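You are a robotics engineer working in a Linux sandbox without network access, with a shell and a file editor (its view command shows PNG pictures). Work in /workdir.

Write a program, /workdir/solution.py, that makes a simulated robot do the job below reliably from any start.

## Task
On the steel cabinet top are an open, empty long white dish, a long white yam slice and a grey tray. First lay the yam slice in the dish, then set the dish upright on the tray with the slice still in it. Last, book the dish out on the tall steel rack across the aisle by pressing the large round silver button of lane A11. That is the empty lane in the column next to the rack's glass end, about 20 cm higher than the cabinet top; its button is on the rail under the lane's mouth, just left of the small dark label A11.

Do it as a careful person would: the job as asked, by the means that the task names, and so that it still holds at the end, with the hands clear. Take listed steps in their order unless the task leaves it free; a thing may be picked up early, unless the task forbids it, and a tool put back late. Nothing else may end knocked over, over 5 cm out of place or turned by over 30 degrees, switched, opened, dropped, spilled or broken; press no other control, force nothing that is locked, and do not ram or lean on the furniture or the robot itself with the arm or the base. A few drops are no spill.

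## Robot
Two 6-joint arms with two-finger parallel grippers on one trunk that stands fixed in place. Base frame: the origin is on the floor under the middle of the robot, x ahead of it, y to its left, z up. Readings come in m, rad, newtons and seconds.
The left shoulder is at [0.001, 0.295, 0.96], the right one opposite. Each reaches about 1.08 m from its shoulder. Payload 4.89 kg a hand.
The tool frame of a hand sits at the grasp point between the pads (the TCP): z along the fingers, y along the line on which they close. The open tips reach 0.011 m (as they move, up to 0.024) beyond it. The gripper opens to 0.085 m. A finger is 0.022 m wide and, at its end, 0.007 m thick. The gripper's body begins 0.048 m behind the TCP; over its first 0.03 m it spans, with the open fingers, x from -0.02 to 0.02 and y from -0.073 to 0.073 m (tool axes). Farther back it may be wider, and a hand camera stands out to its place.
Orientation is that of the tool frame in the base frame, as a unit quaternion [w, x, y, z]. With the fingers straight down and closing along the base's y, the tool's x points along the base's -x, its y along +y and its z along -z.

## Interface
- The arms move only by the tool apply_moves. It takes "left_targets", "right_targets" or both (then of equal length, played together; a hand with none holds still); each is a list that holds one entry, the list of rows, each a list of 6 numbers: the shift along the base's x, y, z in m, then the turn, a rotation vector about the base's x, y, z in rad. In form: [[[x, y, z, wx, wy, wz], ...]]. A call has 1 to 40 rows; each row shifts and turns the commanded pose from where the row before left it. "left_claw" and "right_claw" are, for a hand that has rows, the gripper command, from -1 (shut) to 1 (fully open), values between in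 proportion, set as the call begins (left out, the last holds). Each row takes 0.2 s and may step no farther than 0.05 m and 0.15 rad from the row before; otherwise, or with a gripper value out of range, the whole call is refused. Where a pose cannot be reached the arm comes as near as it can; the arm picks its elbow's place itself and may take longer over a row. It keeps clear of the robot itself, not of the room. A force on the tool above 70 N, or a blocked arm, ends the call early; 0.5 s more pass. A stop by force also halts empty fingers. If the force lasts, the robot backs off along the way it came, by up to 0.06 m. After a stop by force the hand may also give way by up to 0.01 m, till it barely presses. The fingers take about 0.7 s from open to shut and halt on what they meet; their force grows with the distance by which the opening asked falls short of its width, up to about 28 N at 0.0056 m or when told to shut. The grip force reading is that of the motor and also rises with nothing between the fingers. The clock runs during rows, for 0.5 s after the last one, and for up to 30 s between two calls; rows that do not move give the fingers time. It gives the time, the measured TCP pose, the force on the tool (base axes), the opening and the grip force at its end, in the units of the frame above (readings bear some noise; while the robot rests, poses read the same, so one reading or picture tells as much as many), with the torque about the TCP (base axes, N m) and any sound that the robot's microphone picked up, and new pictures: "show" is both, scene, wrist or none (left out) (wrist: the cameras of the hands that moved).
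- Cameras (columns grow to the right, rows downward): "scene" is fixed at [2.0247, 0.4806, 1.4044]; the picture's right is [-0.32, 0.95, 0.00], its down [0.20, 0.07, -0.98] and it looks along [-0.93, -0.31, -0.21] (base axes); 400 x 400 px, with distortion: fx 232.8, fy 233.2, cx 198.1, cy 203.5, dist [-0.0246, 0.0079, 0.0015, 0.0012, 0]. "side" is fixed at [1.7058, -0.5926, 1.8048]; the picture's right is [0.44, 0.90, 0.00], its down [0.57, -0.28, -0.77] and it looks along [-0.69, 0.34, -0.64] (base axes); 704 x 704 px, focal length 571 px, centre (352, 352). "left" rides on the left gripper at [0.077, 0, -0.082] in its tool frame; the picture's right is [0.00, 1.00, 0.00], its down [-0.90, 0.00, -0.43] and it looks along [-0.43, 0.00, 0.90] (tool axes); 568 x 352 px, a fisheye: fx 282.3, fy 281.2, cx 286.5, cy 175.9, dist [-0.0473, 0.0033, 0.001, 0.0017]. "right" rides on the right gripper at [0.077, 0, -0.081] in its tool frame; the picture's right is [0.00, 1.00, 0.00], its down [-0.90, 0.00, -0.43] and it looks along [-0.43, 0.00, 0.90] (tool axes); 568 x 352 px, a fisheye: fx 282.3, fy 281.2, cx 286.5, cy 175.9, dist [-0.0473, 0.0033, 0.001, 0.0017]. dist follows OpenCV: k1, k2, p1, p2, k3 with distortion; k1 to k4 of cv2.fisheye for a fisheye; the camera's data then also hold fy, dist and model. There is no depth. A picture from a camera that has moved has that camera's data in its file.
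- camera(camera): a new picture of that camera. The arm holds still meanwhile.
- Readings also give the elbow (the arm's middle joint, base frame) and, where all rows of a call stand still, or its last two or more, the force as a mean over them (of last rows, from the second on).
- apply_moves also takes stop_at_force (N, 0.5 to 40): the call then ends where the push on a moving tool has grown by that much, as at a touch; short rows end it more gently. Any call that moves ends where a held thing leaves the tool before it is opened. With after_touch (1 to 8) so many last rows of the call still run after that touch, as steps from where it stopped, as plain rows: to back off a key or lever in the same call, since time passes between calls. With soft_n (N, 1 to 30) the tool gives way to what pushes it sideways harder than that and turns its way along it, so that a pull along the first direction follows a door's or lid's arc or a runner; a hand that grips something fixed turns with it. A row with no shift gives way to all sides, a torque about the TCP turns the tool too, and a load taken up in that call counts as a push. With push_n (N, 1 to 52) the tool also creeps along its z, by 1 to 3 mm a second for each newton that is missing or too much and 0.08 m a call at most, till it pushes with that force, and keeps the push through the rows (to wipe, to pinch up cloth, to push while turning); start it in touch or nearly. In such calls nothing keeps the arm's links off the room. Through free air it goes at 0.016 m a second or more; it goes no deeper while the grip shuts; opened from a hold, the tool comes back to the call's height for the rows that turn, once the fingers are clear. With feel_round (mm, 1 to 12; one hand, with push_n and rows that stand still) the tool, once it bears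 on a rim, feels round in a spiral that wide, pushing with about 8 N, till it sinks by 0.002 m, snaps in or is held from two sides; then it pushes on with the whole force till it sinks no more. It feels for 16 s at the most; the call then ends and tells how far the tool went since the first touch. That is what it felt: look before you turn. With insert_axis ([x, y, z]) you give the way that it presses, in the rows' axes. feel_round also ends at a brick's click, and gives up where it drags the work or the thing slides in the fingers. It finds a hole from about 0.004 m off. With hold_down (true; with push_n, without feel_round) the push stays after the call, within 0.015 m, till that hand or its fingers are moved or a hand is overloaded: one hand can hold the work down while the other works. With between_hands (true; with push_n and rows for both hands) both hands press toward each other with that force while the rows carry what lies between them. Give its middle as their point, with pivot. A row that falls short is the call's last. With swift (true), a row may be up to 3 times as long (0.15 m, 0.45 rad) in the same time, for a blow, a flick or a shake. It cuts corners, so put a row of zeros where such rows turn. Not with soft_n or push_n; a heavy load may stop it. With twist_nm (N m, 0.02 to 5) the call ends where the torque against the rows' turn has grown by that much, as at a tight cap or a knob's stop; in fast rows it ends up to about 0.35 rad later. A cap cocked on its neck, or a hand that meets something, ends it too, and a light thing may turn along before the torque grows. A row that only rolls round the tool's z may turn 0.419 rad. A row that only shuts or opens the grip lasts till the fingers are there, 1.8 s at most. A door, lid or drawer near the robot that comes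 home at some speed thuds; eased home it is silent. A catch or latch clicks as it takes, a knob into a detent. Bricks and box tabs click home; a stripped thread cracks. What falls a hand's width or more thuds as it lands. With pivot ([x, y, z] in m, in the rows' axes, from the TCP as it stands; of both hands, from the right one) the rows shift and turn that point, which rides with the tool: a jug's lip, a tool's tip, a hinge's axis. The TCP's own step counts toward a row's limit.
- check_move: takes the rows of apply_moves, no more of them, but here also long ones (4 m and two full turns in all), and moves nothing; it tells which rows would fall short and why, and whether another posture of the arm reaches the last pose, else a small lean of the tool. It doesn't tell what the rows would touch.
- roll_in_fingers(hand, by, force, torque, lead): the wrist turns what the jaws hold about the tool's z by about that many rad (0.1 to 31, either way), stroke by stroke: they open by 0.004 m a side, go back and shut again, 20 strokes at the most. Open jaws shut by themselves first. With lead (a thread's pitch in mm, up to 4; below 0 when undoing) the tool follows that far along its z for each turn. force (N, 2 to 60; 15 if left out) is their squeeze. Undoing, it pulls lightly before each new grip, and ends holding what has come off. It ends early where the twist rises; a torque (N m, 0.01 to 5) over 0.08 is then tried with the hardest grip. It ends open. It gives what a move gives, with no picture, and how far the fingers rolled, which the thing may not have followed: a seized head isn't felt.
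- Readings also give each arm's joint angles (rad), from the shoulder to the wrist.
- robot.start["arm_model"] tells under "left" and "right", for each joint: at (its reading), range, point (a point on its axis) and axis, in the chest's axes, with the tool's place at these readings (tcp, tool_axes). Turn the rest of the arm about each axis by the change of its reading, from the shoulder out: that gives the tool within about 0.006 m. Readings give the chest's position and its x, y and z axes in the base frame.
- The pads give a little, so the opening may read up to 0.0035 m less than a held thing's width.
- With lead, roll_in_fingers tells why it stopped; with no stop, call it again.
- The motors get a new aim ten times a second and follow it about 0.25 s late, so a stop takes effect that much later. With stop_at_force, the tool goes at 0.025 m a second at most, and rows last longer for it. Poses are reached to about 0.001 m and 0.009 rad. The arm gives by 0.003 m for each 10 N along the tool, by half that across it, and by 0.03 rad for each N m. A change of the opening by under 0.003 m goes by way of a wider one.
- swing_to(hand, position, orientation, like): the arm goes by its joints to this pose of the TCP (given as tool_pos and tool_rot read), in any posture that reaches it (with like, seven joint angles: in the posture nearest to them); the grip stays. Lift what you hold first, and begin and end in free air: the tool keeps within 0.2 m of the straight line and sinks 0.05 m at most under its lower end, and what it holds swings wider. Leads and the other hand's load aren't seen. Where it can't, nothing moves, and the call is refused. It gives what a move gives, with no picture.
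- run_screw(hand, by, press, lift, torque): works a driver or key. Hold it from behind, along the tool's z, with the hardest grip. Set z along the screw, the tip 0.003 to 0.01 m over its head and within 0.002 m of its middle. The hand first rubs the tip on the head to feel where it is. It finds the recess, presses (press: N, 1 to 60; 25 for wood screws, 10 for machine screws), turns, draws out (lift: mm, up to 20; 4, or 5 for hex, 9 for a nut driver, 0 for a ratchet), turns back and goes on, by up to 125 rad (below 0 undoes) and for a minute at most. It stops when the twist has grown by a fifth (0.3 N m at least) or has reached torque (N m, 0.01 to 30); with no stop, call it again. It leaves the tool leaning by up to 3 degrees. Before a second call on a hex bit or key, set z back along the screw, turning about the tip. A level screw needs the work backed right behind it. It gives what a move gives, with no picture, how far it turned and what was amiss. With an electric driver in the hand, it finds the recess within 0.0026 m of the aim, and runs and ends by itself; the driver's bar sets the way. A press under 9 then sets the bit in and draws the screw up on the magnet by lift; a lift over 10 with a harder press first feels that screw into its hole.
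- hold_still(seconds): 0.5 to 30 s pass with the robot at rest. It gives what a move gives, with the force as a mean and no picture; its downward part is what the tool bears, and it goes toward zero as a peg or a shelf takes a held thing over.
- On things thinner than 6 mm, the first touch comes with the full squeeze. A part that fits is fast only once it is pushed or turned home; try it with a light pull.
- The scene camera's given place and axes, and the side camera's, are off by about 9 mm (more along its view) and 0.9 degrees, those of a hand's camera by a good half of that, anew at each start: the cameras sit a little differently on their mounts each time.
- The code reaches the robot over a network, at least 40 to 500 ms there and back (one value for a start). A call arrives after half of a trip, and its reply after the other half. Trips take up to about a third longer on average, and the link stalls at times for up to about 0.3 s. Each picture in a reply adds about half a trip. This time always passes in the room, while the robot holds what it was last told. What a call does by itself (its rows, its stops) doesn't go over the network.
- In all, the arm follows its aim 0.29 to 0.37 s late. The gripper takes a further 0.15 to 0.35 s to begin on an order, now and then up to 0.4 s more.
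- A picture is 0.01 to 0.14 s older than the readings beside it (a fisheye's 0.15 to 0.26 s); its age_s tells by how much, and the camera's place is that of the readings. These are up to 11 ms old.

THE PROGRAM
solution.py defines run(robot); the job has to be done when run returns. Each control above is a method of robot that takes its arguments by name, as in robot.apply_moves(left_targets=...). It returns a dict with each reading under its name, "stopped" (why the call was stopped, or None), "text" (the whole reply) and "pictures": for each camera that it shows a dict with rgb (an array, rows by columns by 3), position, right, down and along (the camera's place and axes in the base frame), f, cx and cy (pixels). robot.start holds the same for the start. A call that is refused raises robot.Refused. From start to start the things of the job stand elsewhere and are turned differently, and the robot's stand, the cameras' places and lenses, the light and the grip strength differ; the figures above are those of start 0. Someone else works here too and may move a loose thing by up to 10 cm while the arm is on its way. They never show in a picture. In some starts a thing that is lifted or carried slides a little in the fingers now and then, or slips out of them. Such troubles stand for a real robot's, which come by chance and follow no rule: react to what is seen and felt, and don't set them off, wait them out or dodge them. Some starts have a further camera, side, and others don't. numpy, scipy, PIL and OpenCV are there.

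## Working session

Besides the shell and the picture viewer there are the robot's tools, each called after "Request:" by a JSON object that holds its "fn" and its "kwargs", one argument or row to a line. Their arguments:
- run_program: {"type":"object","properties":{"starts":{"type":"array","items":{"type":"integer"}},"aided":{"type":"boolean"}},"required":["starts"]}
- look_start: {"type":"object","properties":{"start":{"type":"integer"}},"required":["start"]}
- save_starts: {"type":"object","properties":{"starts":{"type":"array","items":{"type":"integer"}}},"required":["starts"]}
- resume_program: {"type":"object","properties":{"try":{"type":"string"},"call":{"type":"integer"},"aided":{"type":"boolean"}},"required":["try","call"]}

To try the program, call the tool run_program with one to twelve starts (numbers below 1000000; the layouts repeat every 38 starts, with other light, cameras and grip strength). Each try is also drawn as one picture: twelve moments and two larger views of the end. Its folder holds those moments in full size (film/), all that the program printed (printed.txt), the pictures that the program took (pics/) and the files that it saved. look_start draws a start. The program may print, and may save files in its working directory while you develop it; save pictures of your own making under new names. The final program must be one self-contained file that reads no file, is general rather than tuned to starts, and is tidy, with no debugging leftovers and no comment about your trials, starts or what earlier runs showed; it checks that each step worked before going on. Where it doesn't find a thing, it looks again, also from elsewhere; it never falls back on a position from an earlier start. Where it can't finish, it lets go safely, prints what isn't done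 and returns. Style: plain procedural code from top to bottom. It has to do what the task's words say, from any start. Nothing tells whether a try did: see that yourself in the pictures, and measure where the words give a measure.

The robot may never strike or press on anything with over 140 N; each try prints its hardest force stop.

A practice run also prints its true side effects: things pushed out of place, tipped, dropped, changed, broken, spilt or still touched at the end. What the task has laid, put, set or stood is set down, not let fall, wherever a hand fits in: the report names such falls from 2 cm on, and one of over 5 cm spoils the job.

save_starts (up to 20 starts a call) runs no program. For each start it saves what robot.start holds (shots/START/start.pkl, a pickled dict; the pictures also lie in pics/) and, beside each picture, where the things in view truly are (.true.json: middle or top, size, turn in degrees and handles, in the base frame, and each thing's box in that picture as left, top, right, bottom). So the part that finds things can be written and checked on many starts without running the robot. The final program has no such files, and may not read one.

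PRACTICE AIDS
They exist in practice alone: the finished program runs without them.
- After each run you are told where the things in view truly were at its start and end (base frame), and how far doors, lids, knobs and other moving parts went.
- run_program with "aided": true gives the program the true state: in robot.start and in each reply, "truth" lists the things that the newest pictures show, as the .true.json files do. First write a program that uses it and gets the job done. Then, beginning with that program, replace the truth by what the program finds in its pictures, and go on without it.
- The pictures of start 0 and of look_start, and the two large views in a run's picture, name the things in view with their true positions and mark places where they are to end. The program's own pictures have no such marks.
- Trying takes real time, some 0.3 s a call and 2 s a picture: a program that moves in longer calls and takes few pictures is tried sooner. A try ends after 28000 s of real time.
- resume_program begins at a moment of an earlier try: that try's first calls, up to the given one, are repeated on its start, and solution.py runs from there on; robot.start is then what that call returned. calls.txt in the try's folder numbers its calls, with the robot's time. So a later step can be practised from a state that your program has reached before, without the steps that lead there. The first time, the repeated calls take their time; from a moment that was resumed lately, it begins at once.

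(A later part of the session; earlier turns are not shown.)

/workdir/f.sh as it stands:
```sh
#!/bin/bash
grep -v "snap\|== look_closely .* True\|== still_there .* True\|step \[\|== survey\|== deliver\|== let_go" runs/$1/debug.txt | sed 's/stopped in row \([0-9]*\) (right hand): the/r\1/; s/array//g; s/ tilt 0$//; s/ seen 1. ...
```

View /workdir/runs/012_start119/film.png

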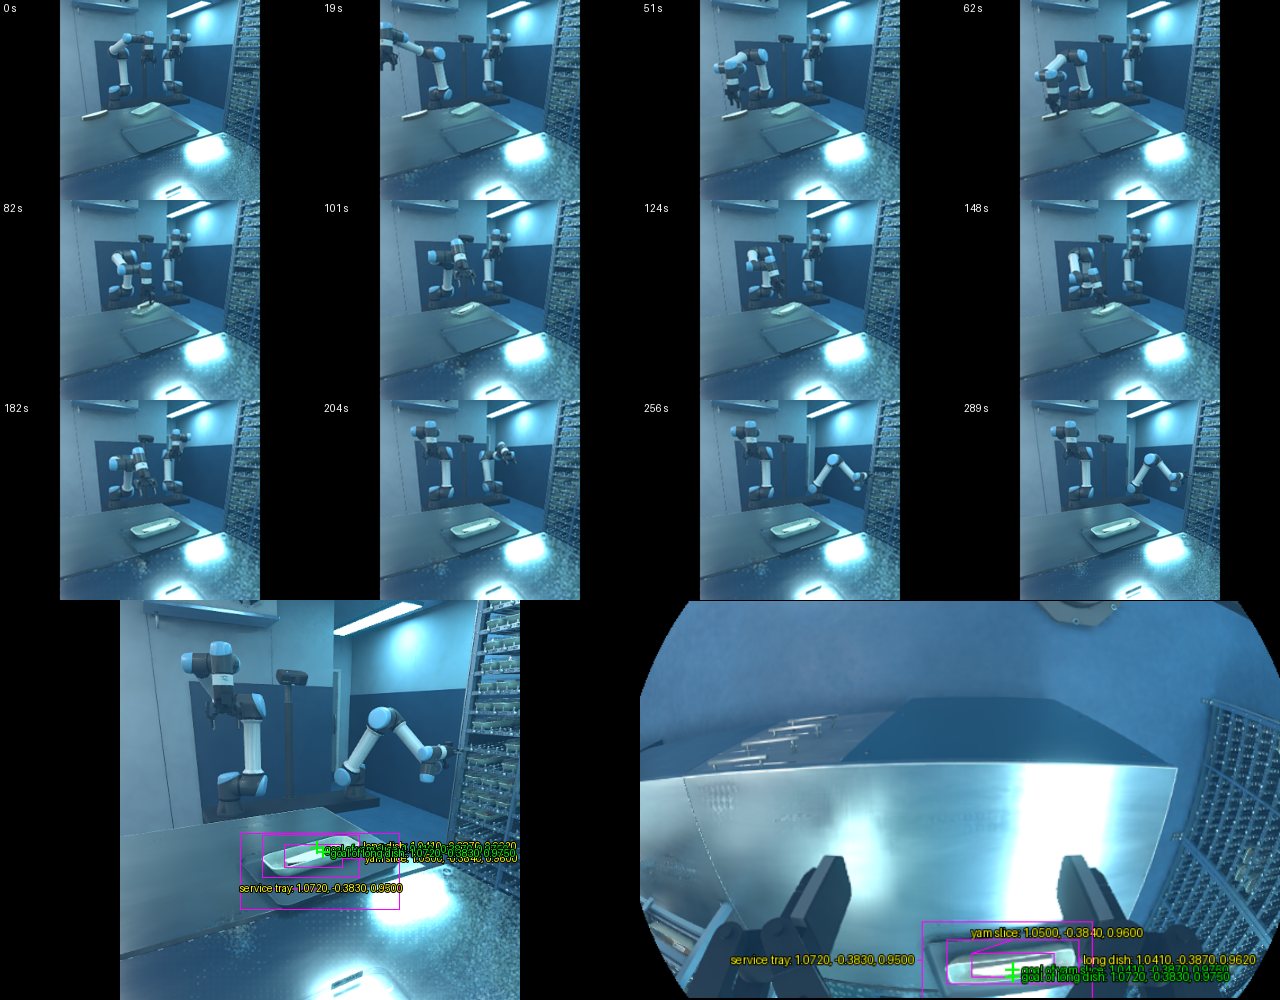

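Request:
{"fn": "run_program", "kwargs": {
  "starts": [226,228,230,236,245,252,253,255,257,231,232,234]
}}

```text
start 226: the program ran to its end; ended at 347 s after 165 calls; force stops 0; side effects: none; picture: runs/013_start226/film.png
truly, at the start (base frame, m): yam slice middle [0.156, -0.897, 0.952], turned -179.0 degrees; long dish middle [0.31, -0.692, 0.958], turned -135.0 degrees; service tray middle [0.479, -0.918, 0.95], turned -135.0 degrees; lane a eleven button middle [0.982, 0.197, 1.149], slid to -0.0 (shut 0.0, open 0.004)
truly, at the end (base frame, m): yam slice middle [0.475, -0.908, 0.96], turned -138.0 degrees; long dish middle [0.479, -0.917, 0.962], turned -135.0 degrees; service tray middle [0.479, -0.918, 0.95], turned -135.0 degrees; lane a eleven button middle [0.982, 0.197, 1.149], slid to -0.0 (shut 0.0, open 0.004); lane a ten button middle [0.982, 0.197, 1.044], slid to -0.0 (shut 0.0, open 0.004); lane a twelve button middle [0.982, 0.197, 1.254], slid to -0.0 (shut 0.0, open 0.004); lane b eleven button middle [1.06, 0.12, 1.149], slid to -0.0 (shut 0.0, open 0.004); lane b ten button middle [1.06, 0.12, 1.044], slid to -0.0 (shut 0.0, open 0.004); lane b twelve button middle [1.06, 0.12, 1.254], slid to -0.0 (shut 0.0, open 0.004); lane a nine button middle [0.982, 0.197, 0.939], slid to -0.0 (shut 0.0, open 0.004); lane a thirteen button middle [0.982, 0.197, 1.359], slid to -0.0 (shut 0.0, open 0.004); lane c eleven button middle [1.138, 0.042, 1.149], slid to -0.0 (shut 0.0, open 0.004); lane b nine button middle [1.06, 0.12, 0.939], slid to -0.0 (shut 0.0, open 0.004); lane b thirteen button middle [1.06, 0.12, 1.359], slid to -0.0 (shut 0.0, open 0.004); lane c ten button middle [1.138, 0.042, 1.044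], slid to -0.0 (shut 0.0, open 0.004); lane c twelve button middle [1.138, 0.042, 1.254], slid to -0.0 (shut 0.0, open 0.004)
truly, parts that move: lane a eleven button slides from 0 (shut) to 4 (open) mm: -0 at the start, -0 to 4 on the way, -0 at the end; lane a twelve button slides from 0 (shut) to 4 (open) mm: -0 at the start, -0 to -0 on the way, -0 at the end; lane a ten button slides from 0 (shut) to 4 (open) mm: -0 at the start, -0 to -0 on the way, -0 at the end; lane b eleven button slides from 0 (shut) to 4 (open) mm: -0 at the start, -0 to -0 on the way, -0 at the end; lane b twelve button slides from 0 (shut) to 4 (open) mm: -0 at the start, -0 to -0 on the way, -0 at the end; lane a thirteen button slides from 0 (shut) to 4 (open) mm: -0 at the start, -0 to -0 on the way, -0 at the end; lane b ten button slides from 0 (shut) to 4 (open) mm: -0 at the start, -0 to -0 on the way, -0 at the end; lane a nine button slides from 0 (shut) to 4 (open) mm: -0 at the start, -0 to -0 on the way, -0 at the end
Done: the slice is in the dish, the dish is on the tray and lane A11 is booked out.
surve pick_:s deliv:s pick_:d! pick_:d deliv:d pick_:d deliv:d press | t=347 cpu=35 pics=35

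start 228: the program ran to its end; ended at 264 s after 142 calls; force stops 0; side effects: none; picture: runs/013_start228/film.png
truly, at the start (base frame, m): yam slice middle [0.75, -0.626, 0.952], turned 34.0 degrees; long dish middle [0.777, -0.305, 0.958], turned -81.0 degrees; service tray middle [1.088, -0.354, 0.95], turned -10.0 degrees; lane a eleven button middle [0.605, 0.884, 1.149], slid to -0.0 (shut 0.0, open 0.004)
truly, at the end (base frame, m): yam slice middle [1.065, -0.346, 0.96], turned 170.0 degrees; long dish middle [1.062, -0.348, 0.962], turned -10.0 degrees; service tray middle [1.088, -0.354, 0.95], turned -10.0 degrees; lane a eleven button middle [0.605, 0.884, 1.149], slid to -0.0 (shut 0.0, open 0.004); lane a ten button middle [0.605, 0.884, 1.044], slid to -0.0 (shut 0.0, open 0.004); lane a twelve button middle [0.605, 0.884, 1.254], slid to -0.0 (shut 0.0, open 0.004); lane b eleven button middle [0.715, 0.884, 1.149], slid to -0.0 (shut 0.0, open 0.004); lane b ten button middle [0.715, 0.884, 1.044], slid to -0.0 (shut 0.0, open 0.004); lane b twelve button middle [0.715, 0.884, 1.254], slid to -0.0 (shut 0.0, open 0.004); lane a nine button middle [0.605, 0.884, 0.939], slid to -0.0 (shut 0.0, open 0.004); lane a thirteen button middle [0.605, 0.884, 1.359], slid to -0.0 (shut 0.0, open 0.004); lane c eleven button middle [0.825, 0.884, 1.149], slid to -0.0 (shut 0.0, open 0.004); lane b nine button middle [0.715, 0.884, 0.939], slid to -0.0 (shut 0.0, open 0.004); lane b thirteen button middle [0.715, 0.884, 1.359], slid to -0.0 (shut 0.0, open 0.004); lane c ten button middle [0.825, 0.884, 1.044], slid to -0.0 (shut 0.0, open 0.004); lane c twelve button middle [0.825, 0.884, 1.254], slid to -0.0 (shut 0.0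, open 0.004)
truly, parts that move: lane a eleven button slides from 0 (shut) to 4 (open) mm: -0 at the start, -0 to 4 on the way, -0 at the end; top tool drawer unit drawer slides from 0 (shut) to 480 (open) mm: 0 at the start, 0 to 0 on the way, 0 at the end; lane a ten button slides from 0 (shut) to 4 (open) mm: -0 at the start, -0 to -0 on the way, -0 at the end; lane a twelve button slides from 0 (shut) to 4 (open) mm: -0 at the start, -0 to -0 on the way, -0 at the end; lane b eleven button slides from 0 (shut) to 4 (open) mm: -0 at the start, -0 to -0 on the way, -0 at the end; lane b ten button slides from 0 (shut) to 4 (open) mm: -0 at the start, -0 to -0 on the way, -0 at the end; lane b twelve button slides from 0 (shut) to 4 (open) mm: -0 at the start, -0 to -0 on the way, -0 at the end; lane a nine button slides from 0 (shut) to 4 (open) mm: -0 at the start, -0 to -0 on the way, -0 at the end
Done: the slice is in the dish, the dish is on the tray and lane A11 is booked out.
surve pick_:s deliv:s pick_:d! pick_:d deliv:d press | t=264 cpu=31 pics=30

start 230: the program ran to its end; ended at 250 s after 137 calls; force stops 0; side effects: none; picture: runs/013_start230/film.png
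truly, at the start (base frame, m): yam slice middle [0.837, -0.629, 0.952], turned -106.0 degrees; long dish middle [0.705, -0.322, 0.958], turned -91.0 degrees; service tray middle [1.021, -0.319, 0.95], turned -14.0 degrees; lane a eleven button middle [0.555, 0.834, 1.149], slid to -0.0 (shut 0.0, open 0.004)
truly, at the end (base frame, m): yam slice middle [1.01, -0.314, 0.96], turned -14.0 degrees; long dish middle [1.01, -0.315, 0.962], turned -15.0 degrees; service tray middle [1.021, -0.319, 0.95], turned -14.0 degrees; lane a eleven button middle [0.555, 0.834, 1.149], slid to -0.0 (shut 0.0, open 0.004); lane a ten button middle [0.555, 0.834, 1.044], slid to -0.0 (shut 0.0, open 0.004); lane a twelve button middle [0.555, 0.834, 1.254], slid to -0.0 (shut 0.0, open 0.004); lane b eleven button middle [0.665, 0.834, 1.149], slid to -0.0 (shut 0.0, open 0.004); lane b ten button middle [0.665, 0.834, 1.044], slid to -0.0 (shut 0.0, open 0.004); lane b twelve button middle [0.665, 0.834, 1.254], slid to -0.0 (shut 0.0, open 0.004); lane a nine button middle [0.555, 0.834, 0.939], slid to -0.0 (shut 0.0, open 0.004); lane a thirteen button middle [0.555, 0.834, 1.359], slid to -0.0 (shut 0.0, open 0.004); lane c eleven button middle [0.775, 0.834, 1.149], slid to -0.0 (shut 0.0, open 0.004); lane b nine button middle [0.665, 0.834, 0.939], slid to -0.0 (shut 0.0, open 0.004); lane b thirteen button middle [0.665, 0.834, 1.359], slid to -0.0 (shut 0.0, open 0.004); lane c ten button middle [0.775, 0.834, 1.044], slid to -0.0 (shut 0.0, open 0.004); lane c twelve button middle [0.775, 0.834, 1.254], slid to -0.0 (shut 0.0, open 0.004)
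truly, parts that move: lane a eleven button slides from 0 (shut) to 4 (open) mm: -0 at the start, -0 to 4 on the way, -0 at the end; top tool drawer unit drawer slides from 0 (shut) to 480 (open) mm: 0 at the start, 0 to 0 on the way, 0 at the end; lane a ten button slides from 0 (shut) to 4 (open) mm: -0 at the start, -0 to -0 on the way, -0 at the end; lane a twelve button slides from 0 (shut) to 4 (open) mm: -0 at the start, -0 to -0 on the way, -0 at the end; lane b eleven button slides from 0 (shut) to 4 (open) mm: -0 at the start, -0 to -0 on the way, -0 at the end; lane b ten button slides from 0 (shut) to 4 (open) mm: -0 at the start, -0 to -0 on the way, -0 at the end; lane b twelve button slides from 0 (shut) to 4 (open) mm: -0 at the start, -0 to -0 on the way, -0 at the end; lane a thirteen button slides from 0 (shut) to 4 (open) mm: -0 at the start, -0 to -0 on the way, -0 at the end
Done: the slice is in the dish, the dish is on the tray and lane A11 is booked out.
surve pick_:s! pick_:s deliv:s pick_:d deliv:d press | t=250 cpu=31 pics=29

start 236: the program ran to its end; ended at 245 s after 129 calls; force stops 0; side effects: none; picture: runs/013_start236/film.png
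truly, at the start (base frame, m): yam slice middle [0.738, -0.773, 0.952], turned -67.0 degrees; long dish middle [0.915, -0.24, 0.958], turned 170.0 degrees; service tray middle [1.04, -0.534, 0.95], turned -165.0 degrees
truly, at the end (base frame, m): yam slice middle [1.046, -0.536, 0.96], turned 15.0 degrees; long dish middle [1.043, -0.536, 0.962], turned -165.0 degrees; service tray middle [1.04, -0.534, 0.95], turned -165.0 degrees; lane a eleven button middle [0.555, 0.834, 1.149], slid to -0.0 (shut 0.0, open 0.004); lane a ten button middle [0.555, 0.834, 1.044], slid to -0.0 (shut 0.0, open 0.004); lane a twelve button middle [0.555, 0.834, 1.254], slid to -0.0 (shut 0.0, open 0.004); lane b eleven button middle [0.665, 0.834, 1.149], slid to -0.0 (shut 0.0, open 0.004); lane b ten button middle [0.665, 0.834, 1.044], slid to -0.0 (shut 0.0, open 0.004); lane b twelve button middle [0.665, 0.834, 1.254], slid to -0.0 (shut 0.0, open 0.004); lane a nine button middle [0.555, 0.834, 0.939], slid to -0.0 (shut 0.0, open 0.004); lane a thirteen button middle [0.555, 0.834, 1.359], slid to -0.0 (shut 0.0, open 0.004); lane c eleven button middle [0.775, 0.834, 1.149], slid to -0.0 (shut 0.0, open 0.004); lane b nine button middle [0.665, 0.834, 0.939], slid to -0.0 (shut 0.0, open 0.004); lane b thirteen button middle [0.665, 0.834, 1.359], slid to -0.0 (shut 0.0, open 0.004); lane c ten button middle [0.775, 0.834, 1.044], slid to -0.0 (shut 0.0, open 0.004); lane c twelve button middle [0.775, 0.834, 1.254], slid to -0.0 (shut 0.0, open 0.004)
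truly, parts that move: top tool drawer unit drawer slides from 0 (shut) to 480 (open) mm: 0 at the start, 0 to 0 on the way, 0 at the end; second tool drawer unit drawer slides from 0 (shut) to 480 (open) mm: 0 at the start, 0 to 0 on the way, 0 at the end; lane a eleven button slides from 0 (shut) to 4 (open) mm: -0 at the start, -0 to 4 on the way, -0 at the end; lane a twelve button slides from 0 (shut) to 4 (open) mm: -0 at the start, -0 to -0 on the way, -0 at the end; lane b eleven button slides from 0 (shut) to 4 (open) mm: -0 at the start, -0 to -0 on the way, -0 at the end; lane b twelve button slides from 0 (shut) to 4 (open) mm: -0 at the start, -0 to -0 on the way, -0 at the end; lane a thirteen button slides from 0 (shut) to 4 (open) mm: -0 at the start, -0 to -0 on the way, -0 at the end; lane c eleven button slides from 0 (shut) to 4 (open) mm: -0 at the start, -0 to -0 on the way, -0 at the end
Done: the slice is in the dish, the dish is on the tray and lane A11 is booked out.
surve still:s! pick_:s! pick_:s deliv:s pick_:d deliv:d press | t=245 cpu=33 pics=29

start 245: the program ran to its end; ended at 225 s after 121 calls; force stops 0; side effects: none; picture: runs/013_start245/film.png
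truly, at the start (base frame, m): yam slice middle [0.66, -0.573, 0.952], turned -9.0 degrees; long dish middle [0.768, -0.239, 0.958], turned 90.0 degrees; service tray middle [1.056, -0.509, 0.95], turned -5.0 degrees; lane a eleven button middle [0.555, 0.884, 1.149], slid to -0.0 (shut 0.0, open 0.004)
truly, at the end (base frame, m): yam slice middle [1.048, -0.508, 0.96], turned -15.0 degrees; long dish middle [1.049, -0.51, 0.962], turned -15.0 degrees; service tray middle [1.056, -0.509, 0.95], turned -5.0 degrees; lane a eleven button middle [0.555, 0.884, 1.149], slid to -0.0 (shut 0.0, open 0.004); lane a twelve button middle [0.555, 0.884, 1.254], slid to -0.0 (shut 0.0, open 0.004); lane a ten button middle [0.555, 0.884, 1.044], slid to -0.0 (shut 0.0, open 0.004); lane b eleven button middle [0.665, 0.884, 1.149], slid to -0.0 (shut 0.0, open 0.004); lane b twelve button middle [0.665, 0.884, 1.254], slid to -0.0 (shut 0.0, open 0.004); lane b ten button middle [0.665, 0.884, 1.044], slid to -0.0 (shut 0.0, open 0.004); lane a thirteen button middle [0.555, 0.884, 1.359], slid to -0.0 (shut 0.0, open 0.004); lane a nine button middle [0.555, 0.884, 0.939], slid to -0.0 (shut 0.0, open 0.004); lane c eleven button middle [0.775, 0.884, 1.149], slid to -0.0 (shut 0.0, open 0.004); lane b thirteen button middle [0.665, 0.884, 1.359], slid to -0.0 (shut 0.0, open 0.004); lane b nine button middle [0.665, 0.884, 0.939], slid to -0.0 (shut 0.0, open 0.004); lane c twelve button middle [0.775, 0.884, 1.254], slid to -0.0 (shut 0.0, open 0.004); lane c ten button middle [0.775, 0.884, 1.044], slid to -0.0 (shut 0.0, open 0.004)
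truly, parts that move: lane a eleven button slides from 0 (shut) to 4 (open) mm: -0 at the start, -0 to 4 on the way, -0 at the end; lane a twelve button slides from 0 (shut) to 4 (open) mm: -0 at the start, -0 to -0 on the way, -0 at the end; lane b eleven button slides from 0 (shut) to 4 (open) mm: -0 at the start, -0 to -0 on the way, -0 at the end; lane a ten button slides from 0 (shut) to 4 (open) mm: -0 at the start, -0 to -0 on the way, -0 at the end; lane b twelve button slides from 0 (shut) to 4 (open) mm: -0 at the start, -0 to -0 on the way, -0 at the end; lane b ten button slides from 0 (shut) to 4 (open) mm: -0 at the start, -0 to -0 on the way, -0 at the end; lane a thirteen button slides from 0 (shut) to 4 (open) mm: -0 at the start, -0 to -0 on the way, -0 at the end; lane b thirteen button slides from 0 (shut) to 4 (open) mm: -0 at the start, -0 to -0 on the way, -0 at the end
Done: the slice is in the dish, the dish is on the tray and lane A11 is booked out.
surve pick_:s deliv:s pick_:d deliv:d press | t=225 cpu=29 pics=26

start 252: the program ran to its end; ended at 234 s after 123 calls; force stops 0; side effects: none; picture: runs/013_start252/film.png
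truly, at the start (base frame, m): yam slice middle [0.693, -0.817, 0.952], turned 152.0 degrees; long dish middle [0.783, -0.431, 0.958], turned 91.0 degrees; service tray middle [1.087, -0.598, 0.95], turned -5.0 degrees; lane a eleven button middle [0.605, 0.834, 1.149], slid to -0.0 (shut 0.0, open 0.004)
truly, at the end (base frame, m): yam slice middle [1.078, -0.599, 0.96], turned -175.0 degrees; long dish middle [1.078, -0.599, 0.962], turned 5.0 degrees; service tray middle [1.087, -0.598, 0.95], turned -5.0 degrees; lane a eleven button middle [0.605, 0.834, 1.149], slid to -0.0 (shut 0.0, open 0.004); lane a ten button middle [0.605, 0.834, 1.044], slid to -0.0 (shut 0.0, open 0.004); lane a twelve button middle [0.605, 0.834, 1.254], slid to -0.0 (shut 0.0, open 0.004); lane b eleven button middle [0.715, 0.834, 1.149], slid to -0.0 (shut 0.0, open 0.004); lane b ten button middle [0.715, 0.834, 1.044], slid to -0.0 (shut 0.0, open 0.004); lane b twelve button middle [0.715, 0.834, 1.254], slid to -0.0 (shut 0.0, open 0.004); lane a nine button middle [0.605, 0.834, 0.939], slid to -0.0 (shut 0.0, open 0.004); lane a thirteen button middle [0.605, 0.834, 1.359], slid to -0.0 (shut 0.0, open 0.004); lane c eleven button middle [0.825, 0.834, 1.149], slid to -0.0 (shut 0.0, open 0.004); lane b nine button middle [0.715, 0.834, 0.939], slid to -0.0 (shut 0.0, open 0.004); lane b thirteen button middle [0.715, 0.834, 1.359], slid to -0.0 (shut 0.0, open 0.004); dish lid middle [0.605, 0.998, 1.115], turned -90.0 degrees; lane c ten button middle [0.825, 0.834, 1.044], slid to -0.0 (shut 0.0, open 0.004)
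truly, parts that move: lane a eleven button slides from 0 (shut) to 4 (open) mm: -0 at the start, -0 to 4 on the way, -0 at the end; top tool drawer unit drawer slides from 0 (shut) to 480 (open) mm: 0 at the start, 0 to 0 on the way, 0 at the end; second tool drawer unit drawer slides from 0 (shut) to 480 (open) mm: 0 at the start, 0 to 0 on the way, 0 at the end; lane a ten button slides from 0 (shut) to 4 (open) mm: -0 at the start, -0 to -0 on the way, -0 at the end; lane a twelve button slides from 0 (shut) to 4 (open) mm: -0 at the start, -0 to -0 on the way, -0 at the end; lane b eleven button slides from 0 (shut) to 4 (open) mm: -0 at the start, -0 to -0 on the way, -0 at the end; lane b ten button slides from 0 (shut) to 4 (open) mm: -0 at the start, -0 to -0 on the way, -0 at the end; lane b twelve button slides from 0 (shut) to 4 (open) mm: -0 at the start, -0 to -0 on the way, -0 at the end
Done: the slice is in the dish, the dish is on the tray and lane A11 is booked out.
surve pick_:s deliv:s pick_:d deliv:d press | t=234 cpu=30 pics=26

start 253: the program ran to its end; ended at 239 s after 130 calls; force stops 0; side effects: none; picture: runs/013_start253/film.png
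truly, at the start (base frame, m): yam slice middle [0.708, -0.863, 0.952], turned -86.0 degrees; long dish middle [0.748, -0.384, 0.958], turned 89.0 degrees; service tray middle [1.079, -0.555, 0.95], turned -43.0 degrees; lane a eleven button middle [0.605, 0.784, 1.149], slid to -0.0 (shut 0.0, open 0.004)
truly, at the end (base frame, m): yam slice middle [1.055, -0.571, 0.96], turned -44.0 degrees; long dish middle [1.053, -0.571, 0.962], turned 138.0 degrees; service tray middle [1.079, -0.555, 0.95], turned -43.0 degrees; lane a eleven button middle [0.605, 0.784, 1.149], slid to -0.0 (shut 0.0, open 0.004); lane a ten button middle [0.605, 0.784, 1.044], slid to -0.0 (shut 0.0, open 0.004); lane a twelve button middle [0.605, 0.784, 1.254], slid to -0.0 (shut 0.0, open 0.004); lane b eleven button middle [0.715, 0.784, 1.149], slid to -0.0 (shut 0.0, open 0.004); lane b ten button middle [0.715, 0.784, 1.044], slid to -0.0 (shut 0.0, open 0.004); lane b twelve button middle [0.715, 0.784, 1.254], slid to -0.0 (shut 0.0, open 0.004); lane a thirteen button middle [0.605, 0.784, 1.359], slid to -0.0 (shut 0.0, open 0.004); lane c eleven button middle [0.825, 0.784, 1.149], slid to -0.0 (shut 0.0, open 0.004); lane b nine button middle [0.715, 0.784, 0.939], slid to -0.0 (shut 0.0, open 0.004); lane b thirteen button middle [0.715, 0.784, 1.359], slid to -0.0 (shut 0.0, open 0.004); lane c ten button middle [0.825, 0.784, 1.044], slid to -0.0 (shut 0.0, open 0.004); lane c twelve button middle [0.825, 0.784, 1.254], slid to -0.0 (shut 0.0, open 0.004); dish lid middle [0.605, 0.948, 1.115], turned -90.0 degrees
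truly, parts that move: lane a eleven button slides from 0 (shut) to 4 (open) mm: -0 at the start, -0 to 4 on the way, -0 at the end; top tool drawer unit drawer slides from 0 (shut) to 480 (open) mm: 0 at the start, 0 to 0 on the way, 0 at the end; second tool drawer unit drawer slides from 0 (shut) to 480 (open) mm: 0 at the start, 0 to 0 on the way, 0 at the end; lane a twelve button slides from 0 (shut) to 4 (open) mm: -0 at the start, -0 to -0 on the way, -0 at the end; lane b eleven button slides from 0 (shut) to 4 (open) mm: -0 at the start, -0 to -0 on the way, -0 at the end; lane b twelve button slides from 0 (shut) to 4 (open) mm: -0 at the start, -0 to -0 on the way, -0 at the end; lane a thirteen button slides from 0 (shut) to 4 (open) mm: -0 at the start, -0 to -0 on the way, -0 at the end; lane b ten button slides from 0 (shut) to 4 (open) mm: -0 at the start, -0 to -0 on the way, -0 at the end
Done: the slice is in the dish, the dish is on the tray and lane A11 is booked out.
surve pick_:s deliv:s pick_:d deliv:d press | t=239 cpu=33 pics=29

start 255: the program ran to its end; ended at 221 s after 119 calls; force stops 0; side effects: none; picture: runs/013_start255/film.png
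truly, at the start (base frame, m): yam slice middle [0.733, -0.779, 0.952], turned 108.0 degrees; long dish middle [0.617, -0.33, 0.958], turned -96.0 degrees; service tray middle [1.028, -0.451, 0.95], turned 146.0 degrees; lane a eleven button middle [0.555, 0.784, 1.149], slid to -0.0 (shut 0.0, open 0.004)
truly, at the end (base frame, m): yam slice middle [1.001, -0.467, 0.96], turned -36.0 degrees; long dish middle [1.001, -0.468, 0.962], turned 147.0 degrees; service tray middle [1.028, -0.451, 0.95], turned 146.0 degrees; lane a eleven button middle [0.555, 0.784, 1.149], slid to -0.0 (shut 0.0, open 0.004); lane a twelve button middle [0.555, 0.784, 1.254], slid to -0.0 (shut 0.0, open 0.004); lane a ten button middle [0.555, 0.784, 1.044], slid to -0.0 (shut 0.0, open 0.004); lane b eleven button middle [0.665, 0.784, 1.149], slid to -0.0 (shut 0.0, open 0.004); lane b twelve button middle [0.665, 0.784, 1.254], slid to -0.0 (shut 0.0, open 0.004); lane b ten button middle [0.665, 0.784, 1.044], slid to -0.0 (shut 0.0, open 0.004); lane a thirteen button middle [0.555, 0.784, 1.359], slid to -0.0 (shut 0.0, open 0.004); lane a nine button middle [0.555, 0.784, 0.939], slid to -0.0 (shut 0.0, open 0.004); lane c eleven button middle [0.775, 0.784, 1.149], slid to -0.0 (shut 0.0, open 0.004); lane b thirteen button middle [0.665, 0.784, 1.359], slid to -0.0 (shut 0.0, open 0.004); lane b nine button middle [0.665, 0.784, 0.939], slid to -0.0 (shut 0.0, open 0.004); lane c twelve button middle [0.775, 0.784, 1.254], slid to -0.0 (shut 0.0, open 0.004); lane c ten button middle [0.775, 0.784, 1.044], slid to -0.0 (shut 0.0, open 0.004)
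truly, parts that move: lane a eleven button slides from 0 (shut) to 4 (open) mm: -0 at the start, -0 to 4 on the way, -0 at the end; top tool drawer unit drawer slides from 0 (shut) to 480 (open) mm: 0 at the start, 0 to 0 on the way, 0 at the end; lane a thirteen button slides from 0 (shut) to 4 (open) mm: -0 at the start, -0 to -0 on the way, -0 at the end; lane a twelve button slides from 0 (shut) to 4 (open) mm: -0 at the start, -0 to -0 on the way, -0 at the end; lane b eleven button slides from 0 (shut) to 4 (open) mm: -0 at the start, -0 to -0 on the way, -0 at the end; lane b twelve button slides from 0 (shut) to 4 (open) mm: -0 at the start, -0 to -0 on the way, -0 at the end; lane b ten button slides from 0 (shut) to 4 (open) mm: -0 at the start, -0 to -0 on the way, -0 at the end; lane b thirteen button slides from 0 (shut) to 4 (open) mm: -0 at the start, -0 to -0 on the way, -0 at the end
Done: the slice is in the dish, the dish is on the tray and lane A11 is booked out.
surve pick_:s deliv:s pick_:d deliv:d press | t=221 cpu=31 pics=26

start 257: the program ran to its end; ended at 282 s after 137 calls; force stops 0; side effects: none; picture: runs/013_start257/film.png
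truly, at the start (base frame, m): yam slice middle [0.866, -0.76, 0.952], turned -30.0 degrees; long dish middle [0.686, -0.247, 0.958], turned -144.0 degrees; service tray middle [1.048, -0.288, 0.95], turned 175.0 degrees; lane a eleven button middle [0.555, 0.834, 1.149], slid to -0.0 (shut 0.0, open 0.004)
truly, at the end (base frame, m): yam slice middle [1.032, -0.287, 0.96], turned -5.0 degrees; long dish middle [1.032, -0.288, 0.962], turned 176.0 degrees; service tray middle [1.048, -0.288, 0.95], turned 175.0 degrees; lane a eleven button middle [0.555, 0.834, 1.149], slid to -0.0 (shut 0.0, open 0.004); lane a ten button middle [0.555, 0.834, 1.044], slid to -0.0 (shut 0.0, open 0.004); lane a twelve button middle [0.555, 0.834, 1.254], slid to -0.0 (shut 0.0, open 0.004); lane b eleven button middle [0.665, 0.834, 1.149], slid to -0.0 (shut 0.0, open 0.004); lane b ten button middle [0.665, 0.834, 1.044], slid to -0.0 (shut 0.0, open 0.004); lane b twelve button middle [0.665, 0.834, 1.254], slid to -0.0 (shut 0.0, open 0.004); lane a nine button middle [0.555, 0.834, 0.939], slid to -0.0 (shut 0.0, open 0.004); lane a thirteen button middle [0.555, 0.834, 1.359], slid to -0.0 (shut 0.0, open 0.004); lane c eleven button middle [0.775, 0.834, 1.149], slid to -0.0 (shut 0.0, open 0.004); lane b nine button middle [0.665, 0.834, 0.939], slid to -0.0 (shut 0.0, open 0.004); lane b thirteen button middle [0.665, 0.834, 1.359], slid to -0.0 (shut 0.0, open 0.004); lane c ten button middle [0.775, 0.834, 1.044], slid to -0.0 (shut 0.0, open 0.004); lane c twelve button middle [0.775, 0.834, 1.254], slid to -0.0 (shut 0.0, open 0.004)
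truly, parts that move: lane a eleven button slides from 0 (shut) to 4 (open) mm: -0 at the start, -0 to 4 on the way, -0 at the end; top tool drawer unit drawer slides from 0 (shut) to 480 (open) mm: 0 at the start, 0 to 0 on the way, 0 at the end; second tool drawer unit drawer slides from 0 (shut) to 480 (open) mm: 0 at the start, 0 to 0 on the way, 0 at the end; lane c eleven button slides from 0 (shut) to 4 (open) mm: -0 at the start, -0 to -0 on the way, -0 at the end; lane c ten button slides from 0 (shut) to 4 (open) mm: -0 at the start, -0 to -0 on the way, -0 at the end; lane c twelve button slides from 0 (shut) to 4 (open) mm: -0 at the start, -0 to -0 on the way, -0 at the end; lane c nine button slides from 0 (shut) to 4 (open) mm: -0 at the start, -0 to -0 on the way, -0 at the end; lane a ten button slides from 0 (shut) to 4 (open) mm: -0 at the start, -0 to -0 on the way, -0 at the end
Done: the slice is in the dish, the dish is on the tray and lane A11 is booked out.
surve still:s! pick_:s! pick_:s deliv:s pick_:d deliv:d press | t=282 cpu=35 pics=32

start 231: the program ran to its end; ended at 253 s after 126 calls; force stops 0; side effects: none; picture: runs/013_start231/film.png
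truly, at the start (base frame, m): yam slice middle [0.766, -0.719, 0.952], turned 19.0 degrees; long dish middle [0.668, -0.498, 0.958], turned 118.0 degrees; service tray middle [0.985, -0.396, 0.95], turned 93.0 degrees
truly, at the end (base frame, m): yam slice middle [0.986, -0.396, 0.96], turned 93.0 degrees; long dish middle [0.984, -0.397, 0.962], turned 93.0 degrees; service tray middle [0.985, -0.396, 0.95], turned 93.0 degrees; lane a eleven button middle [0.505, 0.834, 1.149], slid to -0.0 (shut 0.0, open 0.004); lane a twelve button middle [0.505, 0.834, 1.254], slid to -0.0 (shut 0.0, open 0.004); lane a ten button middle [0.505, 0.834, 1.044], slid to -0.0 (shut 0.0, open 0.004); lane b eleven button middle [0.615, 0.834, 1.149], slid to -0.0 (shut 0.0, open 0.004); lane b twelve button middle [0.615, 0.834, 1.254], slid to -0.0 (shut 0.0, open 0.004); lane b ten button middle [0.615, 0.834, 1.044], slid to -0.0 (shut 0.0, open 0.004); lane a thirteen button middle [0.505, 0.834, 1.359], slid to -0.0 (shut 0.0, open 0.004); lane a nine button middle [0.505, 0.834, 0.939], slid to -0.0 (shut 0.0, open 0.004); lane c eleven button middle [0.725, 0.834, 1.149], slid to -0.0 (shut 0.0, open 0.004); lane b thirteen button middle [0.615, 0.834, 1.359], slid to -0.0 (shut 0.0, open 0.004); lane b nine button middle [0.615, 0.834, 0.939], slid to -0.0 (shut 0.0, open 0.004); lane c twelve button middle [0.725, 0.834, 1.254], slid to -0.0 (shut 0.0, open 0.004); lane c ten button middle [0.725, 0.834, 1.044], slid to -0.0 (shut 0.0, open 0.004)
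truly, parts that move: top tool drawer unit drawer slides from 0 (shut) to 480 (open) mm: 0 at the start, 0 to 0 on the way, 0 at the end; second tool drawer unit drawer slides from 0 (shut) to 480 (open) mm: 0 at the start, 0 to 0 on the way, 0 at the end; lane a eleven button slides from 0 (shut) to 4 (open) mm: -0 at the start, -0 to 4 on the way, -0 at the end; lane b twelve button slides from 0 (shut) to 4 (open) mm: -0 at the start, -0 to -0 on the way, -0 at the end; lane a thirteen button slides from 0 (shut) to 4 (open) mm: -0 at the start, -0 to -0 on the way, -0 at the end; lane c eleven button slides from 0 (shut) to 4 (open) mm: -0 at the start, -0 to -0 on the way, -0 at the end; lane b thirteen button slides from 0 (shut) to 4 (open) mm: -0 at the start, -0 to -0 on the way, -0 at the end; lane c ten button slides from 0 (shut) to 4 (open) mm: -0 at the start, -0 to -0 on the way, -0 at the end
Done: the slice is in the dish, the dish is on the tray and lane A11 is booked out.
surve pick_:s deliv:s pick_:d deliv:d press | t=253 cpu=33 pics=27

start 232: the program ran to its end; ended at 233 s after 125 calls; force stops 0; side effects: none; picture: runs/013_start232/film.png
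truly, at the start (base frame, m): yam slice middle [0.607, -0.702, 0.952], turned -76.0 degrees; long dish middle [0.704, -0.405, 0.958], turned -89.0 degrees; service tray middle [1.0, -0.396, 0.95], turned 23.0 degrees; lane a eleven button middle [0.555, 0.834, 1.149], slid to -0.0 (shut 0.0, open 0.004)
truly, at the end (base frame, m): yam slice middle [0.981, -0.371, 0.96], turned -157.0 degrees; long dish middle [0.981, -0.37, 0.962], turned -157.0 degrees; service tray middle [1.0, -0.396, 0.95], turned 23.0 degrees; lane a eleven button middle [0.555, 0.834, 1.149], slid to -0.0 (shut 0.0, open 0.004); lane a twelve button middle [0.555, 0.834, 1.254], slid to -0.0 (shut 0.0, open 0.004); lane a ten button middle [0.555, 0.834, 1.044], slid to -0.0 (shut 0.0, open 0.004); lane b eleven button middle [0.665, 0.834, 1.149], slid to -0.0 (shut 0.0, open 0.004); lane b twelve button middle [0.665, 0.834, 1.254], slid to -0.0 (shut 0.0, open 0.004); lane b ten button middle [0.665, 0.834, 1.044], slid to -0.0 (shut 0.0, open 0.004); lane a thirteen button middle [0.555, 0.834, 1.359], slid to -0.0 (shut 0.0, open 0.004); lane a nine button middle [0.555, 0.834, 0.939], slid to -0.0 (shut 0.0, open 0.004); lane c eleven button middle [0.775, 0.834, 1.149], slid to -0.0 (shut 0.0, open 0.004); lane b thirteen button middle [0.665, 0.834, 1.359], slid to -0.0 (shut 0.0, open 0.004); lane b nine button middle [0.665, 0.834, 0.939], slid to -0.0 (shut 0.0, open 0.004); lane c twelve button middle [0.775, 0.834, 1.254], slid to -0.0 (shut 0.0, open 0.004); lane c ten button middle [0.775, 0.834, 1.044], slid to -0.0 (shut 0.0, open 0.004)
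truly, parts that move: lane a eleven button slides from 0 (shut) to 4 (open) mm: -0 at the start, -0 to 4 on the way, -0 at the end; top tool drawer unit drawer slides from 0 (shut) to 480 (open) mm: 0 at the start, 0 to 0 on the way, 0 at the end; lane a ten button slides from 0 (shut) to 4 (open) mm: -0 at the start, -0 to -0 on the way, -0 at the end; lane a twelve button slides from 0 (shut) to 4 (open) mm: -0 at the start, -0 to -0 on the way, -0 at the end; lane b eleven button slides from 0 (shut) to 4 (open) mm: -0 at the start, -0 to -0 on the way, -0 at the end; lane b ten button slides from 0 (shut) to 4 (open) mm: -0 at the start, -0 to -0 on the way, -0 at the end; lane b twelve button slides from 0 (shut) to 4 (open) mm: -0 at the start, -0 to -0 on the way, -0 at the end; lane a thirteen button slides from 0 (shut) to 4 (open) mm: -0 at the start, -0 to -0 on the way, -0 at the end
Done: the slice is in the dish, the dish is on the tray and lane A11 is booked out.
surve pick_:s deliv:s pick_:d deliv:d press | t=233 cpu=31 pics=27

start 234: the program ran to its end; ended at 245 s after 130 calls; force stops 0; side effects: none; picture: runs/013_start234/film.png
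truly, at the start (base frame, m): yam slice middle [0.803, -0.654, 0.952], turned 94.0 degrees; long dish middle [0.629, -0.66, 0.958], turned -83.0 degrees; service tray middle [0.883, -0.301, 0.95], turned -89.0 degrees; lane a eleven button middle [0.505, 0.834, 1.149], slid to -0.0 (shut 0.0, open 0.004)
truly, at the end (base frame, m): yam slice middle [0.883, -0.303, 0.96], turned 92.0 degrees; long dish middle [0.882, -0.301, 0.962], turned -88.0 degrees; service tray middle [0.883, -0.301, 0.95], turned -89.0 degrees; lane a eleven button middle [0.505, 0.834, 1.149], slid to -0.0 (shut 0.0, open 0.004); lane a twelve button middle [0.505, 0.834, 1.254], slid to -0.0 (shut 0.0, open 0.004); lane a ten button middle [0.505, 0.834, 1.044], slid to -0.0 (shut 0.0, open 0.004); lane b eleven button middle [0.615, 0.834, 1.149], slid to -0.0 (shut 0.0, open 0.004); lane b twelve button middle [0.615, 0.834, 1.254], slid to -0.0 (shut 0.0, open 0.004); lane b ten button middle [0.615, 0.834, 1.044], slid to -0.0 (shut 0.0, open 0.004); lane a thirteen button middle [0.505, 0.834, 1.359], slid to -0.0 (shut 0.0, open 0.004); lane a nine button middle [0.505, 0.834, 0.939], slid to -0.0 (shut 0.0, open 0.004); lane c eleven button middle [0.725, 0.834, 1.149], slid to -0.0 (shut 0.0, open 0.004); lane b thirteen button middle [0.615, 0.834, 1.359], slid to -0.0 (shut 0.0, open 0.004); lane b nine button middle [0.615, 0.834, 0.939], slid to -0.0 (shut 0.0, open 0.004); lane c twelve button middle [0.725, 0.834, 1.254], slid to -0.0 (shut 0.0, open 0.004); lane c ten button middle [0.725, 0.834, 1.044], slid to -0.0 (shut 0.0, open 0.004)
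truly, parts that move: lane a eleven button slides from 0 (shut) to 4 (open) mm: -0 at the start, -0 to 4 on the way, -0 at the end; top tool drawer unit drawer slides from 0 (shut) to 480 (open) mm: 0 at the start, 0 to 0 on the way, 0 at the end; lane a ten button slides from 0 (shut) to 4 (open) mm: -0 at the start, -0 to -0 on the way, -0 at the end; lane a twelve button slides from 0 (shut) to 4 (open) mm: -0 at the start, -0 to -0 on the way, -0 at the end; lane b eleven button slides from 0 (shut) to 4 (open) mm: -0 at the start, -0 to -0 on the way, -0 at the end; lane b ten button slides from 0 (shut) to 4 (open) mm: -0 at the start, -0 to -0 on the way, -0 at the end; lane b twelve button slides from 0 (shut) to 4 (open) mm: -0 at the start, -0 to -0 on the way, -0 at the end; lane a nine button slides from 0 (shut) to 4 (open) mm: -0 at the start, -0 to -0 on the way, -0 at the end
Done: the slice is in the dish, the dish is on the tray and lane A11 is booked out.
surve still:s! pick_:s! pick_:s deliv:s pick_:d deliv:d press | t=244 cpu=32 pics=29
```

```bash
cd /workdir && echo 226; ./f.sh 013_start226 '18,75'; echo 230; ./f.sh 013_start230 '7,24'; echo 228; ./f.sh 013_start228 '20,34'
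```

```text
226
104 search dish 1 (0.309 -0.691 0.940 y45 t0) sup 0.917 
104 search slice 1 (0.310 -0.688 0.944 y-137 t0) sup 1.0 
104 == slice_in_dish True
110 search tray 1 (0.478 -0.917 0.939 y45 t0) sup 0.841 
110 == dish_on_tray False
110 plan dish ('grip', ([ 0. , -0.047, 0.039]), ([ 0. , 0.31 , -0.951]), 'spot', '(0.000 0.000 0.004 y0 t0)')
118 track dish (0.308 -0.691 0.940 y45 t0) sup 0.887 seen 0.423 moved [-0.218 0.516 -0.08 ] 
118 track slice (0.309 -0.690 0.944 y-137 t0) sup 1.0 seen 0.677 moved [1.643 0.518 0.06 ] 
128 track dish (0.307 -0.689 0.940 y45 t0) sup 0.936 seen 0.28 moved [ 0.006 1.865 -0.034] 
128 track slice (0.309 -0.689 0.944 y-137 t0) sup 1.0 seen 0.57 moved [-0.199 -1.105 0.136] 
130 == pick_up dish False
131 STOP right r1 held thing left the tool; the comma heard None [ 0.342 -0.724 1.018] [-1.1 -0.1 -0.1] 0.0
140 search dish 1 (0.303 -0.686 0.940 y45 t0) sup 0.911 
140 search slice 1 (0.305 -0.683 0.944 y-137 t0) sup 1.0 
140 == slice_in_dish True
146 search tray 1 (0.478 -0.917 0.939 y45 t0) sup 0.855 
146 == dish_on_tray False
146 plan dish ('grip', ([ 0. , -0.047, 0.039]), ([ 0. , 0.31 , -0.951]), 'spot', '(0.000 0.000 0.004 y0 t0)')
154 track dish (0.303 -0.686 0.940 y45 t0) sup 0.903 seen 0.429 moved [ 0.01 0.161 -0.113] 
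154 track slice (0.305 -0.685 0.944 y-137 t0) sup 1.0 seen 0.677 moved [1.228 0.905 0.056] 
164 track dish (0.302 -0.684 0.940 y45 t0) sup 1.0 seen 0.274 moved [ 0.011 1.638 -0.075] 
164 track slice (0.304 -0.684 0.944 y-137 t0) sup 1.0 seen 0.57 moved [-0.067 -1.333 0.131] 
167 == pick_up dish True
168 in hand dish (0.302 -0.685 0.978 y45 t1) sup 0.999 slid [ 0.02 -0.289 -0.286 -14.31 -1.213 -2.022] 
168 plan dish ('grip', ([-0. , -0.05, 0.04]), ([ 0.006, 0.305, -0.952]), 'spot', '(0.000 0.000 0.004 y0 t0)')
172 STOP right r9 held thing left the tool; the comma heard None [ 0.407 -0.81 1.022] [ 0.3 -0.1 1. ] 0.0
183 search dish 1 (0.324 -0.715 0.940 y48 t0) sup 0.917 
183 search slice 1 (0.319 -0.706 0.940 y-135 t0) sup 1.0 
183 == slice_in_dish True
189 search tray 1 (0.478 -0.917 0.939 y45 t0) sup 0.862 
189 == dish_on_tray False
189 plan dish ('grip', ([ 0. , -0.047, 0.039]), ([ 0. , 0.31 , -0.951]), 'spot', '(0.000 0.000 0.004 y0 t0)')
196 track dish (0.323 -0.715 0.940 y48 t0) sup 0.901 seen 0.423 moved [-0.242 0.724 -0.089] 
196 track slice (0.319 -0.707 0.944 y-135 t0) sup 1.0 seen 0.72 moved [1.039 0.255 0.057] 
207 track dish (0.321 -0.713 0.940 y47 t0) sup 0.957 seen 0.274 moved [ 0.019 3.313 -0.138] 
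207 track slice (0.316 -0.705 0.944 y-135 t0) sup 1.0 seen 0.613 moved [ 0.19 -3.047 0.089] 
209 == pick_up dish True
210 in hand dish (0.322 -0.712 0.979 y47 t0) sup 0.978 slid [ 0.063 -0.164 -0.352 -12.959 -0.741 0.357] 
210 plan dish ('grip', ([-0. , -0.05, 0.04]), ([-0.002, 0.304, -0.953]), 'spot', '(0.000 0.000 0.004 y0 t0)')
217 in hand dish (0.472 -0.926 0.979 y45 t1) sup 0.957 slid [-10.266 -0.313 -0.373 -17.81 -8.576 -4.829] 
217 track tray (0.479 -0.918 0.939 y45 t0) sup 0.882 seen 0.123 moved [ 0.001 -1.066 0. ] 
223 STOP right r15 force on the tool changed by as mu heard None [ 0.512 -0.953 0.983] [ 0.8 -0.2 -2.9] 0.004
223 lower dish asked 0.047 went 0.037
234 search dish 1 (0.478 -0.917 0.943 y45 t0) sup 0.976 
234 search slice 1 (0.474 -0.908 0.947 y-138 t0) sup 0.989 
234 == slice_in_dish True
240 search tray 1 (0.478 -0.917 0.939 y45 t0) sup 0.877 
240 == dish_on_tray True
266 mount 0.92 [ 3.407 4.177 -6.71 1.588 2.069 -6.933]
266 rails 0.347
266 corner (([0.931, 0.253, 1.14 ]), np.float64(45.00000000000001))
287 label [1.023 0.171 1.15 ] 0.929
295 label [1.017 0.166 1.15 ] 0.982
301 label [1.015 0.167 1.147] 0.96
301 crossing [1.022 0.171 1.15 ]
339 STOP left None heard click [0.96 0.18 1.148] [-2.3 -2.2 0. ] 0.0
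344 == press_button True
230
42 == slice_in_dish False
42 plan slice ('grip', ([0. , 0. , 0.026]), ([ 0., 0., -1.]), 'spot', '(0.000 0.000 0.004 y180 t0)')
48 track slice (0.837 -0.629 0.940 y-106 t0) sup 0.817 moved [ 1.037 -0.614 -0.051] 
53 STOP right r9 force on the tool changed by as muc heard None [ 0.837 -0.63 0.98 ] [0.8 0.8 2. ] 0.07
57 == pick_up slice False
62 search dish 1 (0.706 -0.321 0.940 y89 t0) sup 0.875 
67 search slice 1 (0.856 -0.678 0.940 y-108 t0) sup 1.0 
67 == slice_in_dish False
67 plan slice ('grip', ([0. , 0. , 0.026]), ([ 0., 0., -1.]), 'spot', '(0.000 0.000 0.004 y180 t0)')
73 track slice (0.856 -0.678 0.940 y-108 t0) sup 0.946 moved [-0.361 -0.563 -0.06 ] 
82 track slice (0.855 -0.678 0.940 y-107 t0) sup 1.0 seen 0.473 moved [ 0.524 -0.132 -0.146] 
84 == pick_up slice True
85 in hand slice (0.855 -0.678 0.986 y-107 t1) sup 0.84 slid [ -1.124 0.413 -1.221 0.14 -20.759 2.872] 
85 plan slice ('grip', ([-0. , 0.001, 0.027]), ([ 0.005, -0.004, -1. ]), 'spot', '(0.000 0.000 0.004 y180 t0)')
98 in hand slice (0.707 -0.320 0.985 y-90 t1) sup 0.906 slid [-1.001 0.332 -1.527 -2.12 -9.362 -0.074] 
98 track dish (0.704 -0.321 0.940 y89 t0) sup 0.973 seen 0.22 moved [ 0.012 1.73 -0.304] 
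104 STOP right r17 force on the tool changed by as mu heard None [ 0.705 -0.321 0.971] [-0.6 1.1 -0.1] 0.049
104 lower slice asked 0.053 went 0.043
228
88 == slice_in_dish True
93 search tray 1 (1.088 -0.356 0.940 y170 t0) sup 0.934 seen 0.877 
93 == dish_on_tray False
93 plan dish ('grip', ([0.007, 0.047, 0.037]), ([-0.53 , -0.263, -0.806]), 'spot', '(0.012 0.000 0.004 y0 t0)')
101 track dish (0.778 -0.305 0.940 y99 t0) sup 0.929 seen 0.506 moved [ 0.013 -0.729 0.02 ] 
101 track slice (0.779 -0.305 0.944 y99 t0) sup 1.0 seen 0.634 moved [ 1.3 -0.558 0.059] 
106 STOP right r10 force on the tool changed by as mu heard None [ 0.73 -0.303 0.979] [-0.6 0.1 -0.1] 0.015
109 track dish (0.780 -0.306 0.940 y98 t0) sup 0.962 seen 0.315 moved [-0.412 -1.293 0.242] 
109 track slice (0.782 -0.306 0.944 y99 t0) sup 0.981 seen 0.559 moved [-1.317 -2.926 0.155] 
111 == pick_up dish False
112 STOP right r1 held thing left the tool; the comma heard None [ 0.73 -0.302 1.019] [-0.2 0.4 -0.1] 0.0
120 search dish 1 (0.786 -0.305 0.940 y97 t0) sup 0.869 
120 search slice 1 (0.789 -0.306 0.944 y98 t0) sup 1.0 
120 == slice_in_dish True
125 search tray 1 (1.086 -0.355 0.940 y170 t0) sup 0.895 seen 0.899 
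```

```bash
cd /workdir && for d in runs/013_* runs/012_*; do echo $d $(grep -E "label|mount" $d/debug.txt | awk '{print $2=="mount"? "m"$3 : $NF}' | tr '\n' ' ') steps $(grep -c "step \[" $d/debug.txt) $(grep -c "heard click" $d/debug.txt) NOWAY $(grep -c "NO WAY" $d/debug.txt); done
```

```text
runs/013_start226 m1.0 m0.92 0.929 0.982 0.96 steps 18 1 NOWAY 0
runs/013_start228 m1.0 m1.0 0.957 0.949 0.966 steps 17 1 NOWAY 0
runs/013_start230 m1.0 m0.989 0.935 0.963 0.954 steps 15 1 NOWAY 0
runs/013_start231 m1.0 m0.966 0.956 0.961 0.972 steps 17 1 NOWAY 0
runs/013_start232 m1.0 m0.977 0.945 0.952 0.953 steps 16 1 NOWAY 0
runs/013_start234 m1.0 m0.989 0.888 0.94 0.964 steps 15 1 NOWAY 0
runs/013_start236 m1.0 m0.989 0.879 0.95 0.932 steps 14 1 NOWAY 0
runs/013_start245 m1.0 m1.0 0.943 0.954 0.954 steps 15 1 NOWAY 0
runs/013_start252 m1.0 m1.0 0.92 0.947 0.958 steps 15 1 NOWAY 1
runs/013_start253 m1.0 m1.0 0.946 0.974 0.965 steps 15 1 NOWAY 0
runs/013_start255 m1.0 m1.0 0.955 0.932 0.94 steps 13 1 NOWAY 0
runs/013_start257 m1.0 m0.989 0.95 0.942 0.956 steps 13 1 NOWAY 0
runs/012_start115 m1.0 m1.0 0.912 0.937 0.954 steps 15 1 NOWAY 0
runs/012_start119 m1.0 m1.0 0.957 0.92 0.959 steps 19 1 NOWAY 0
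runs/012_start121 m1.0 m0.977 0.938 0.943 0.969 steps 15 1 NOWAY 0
```

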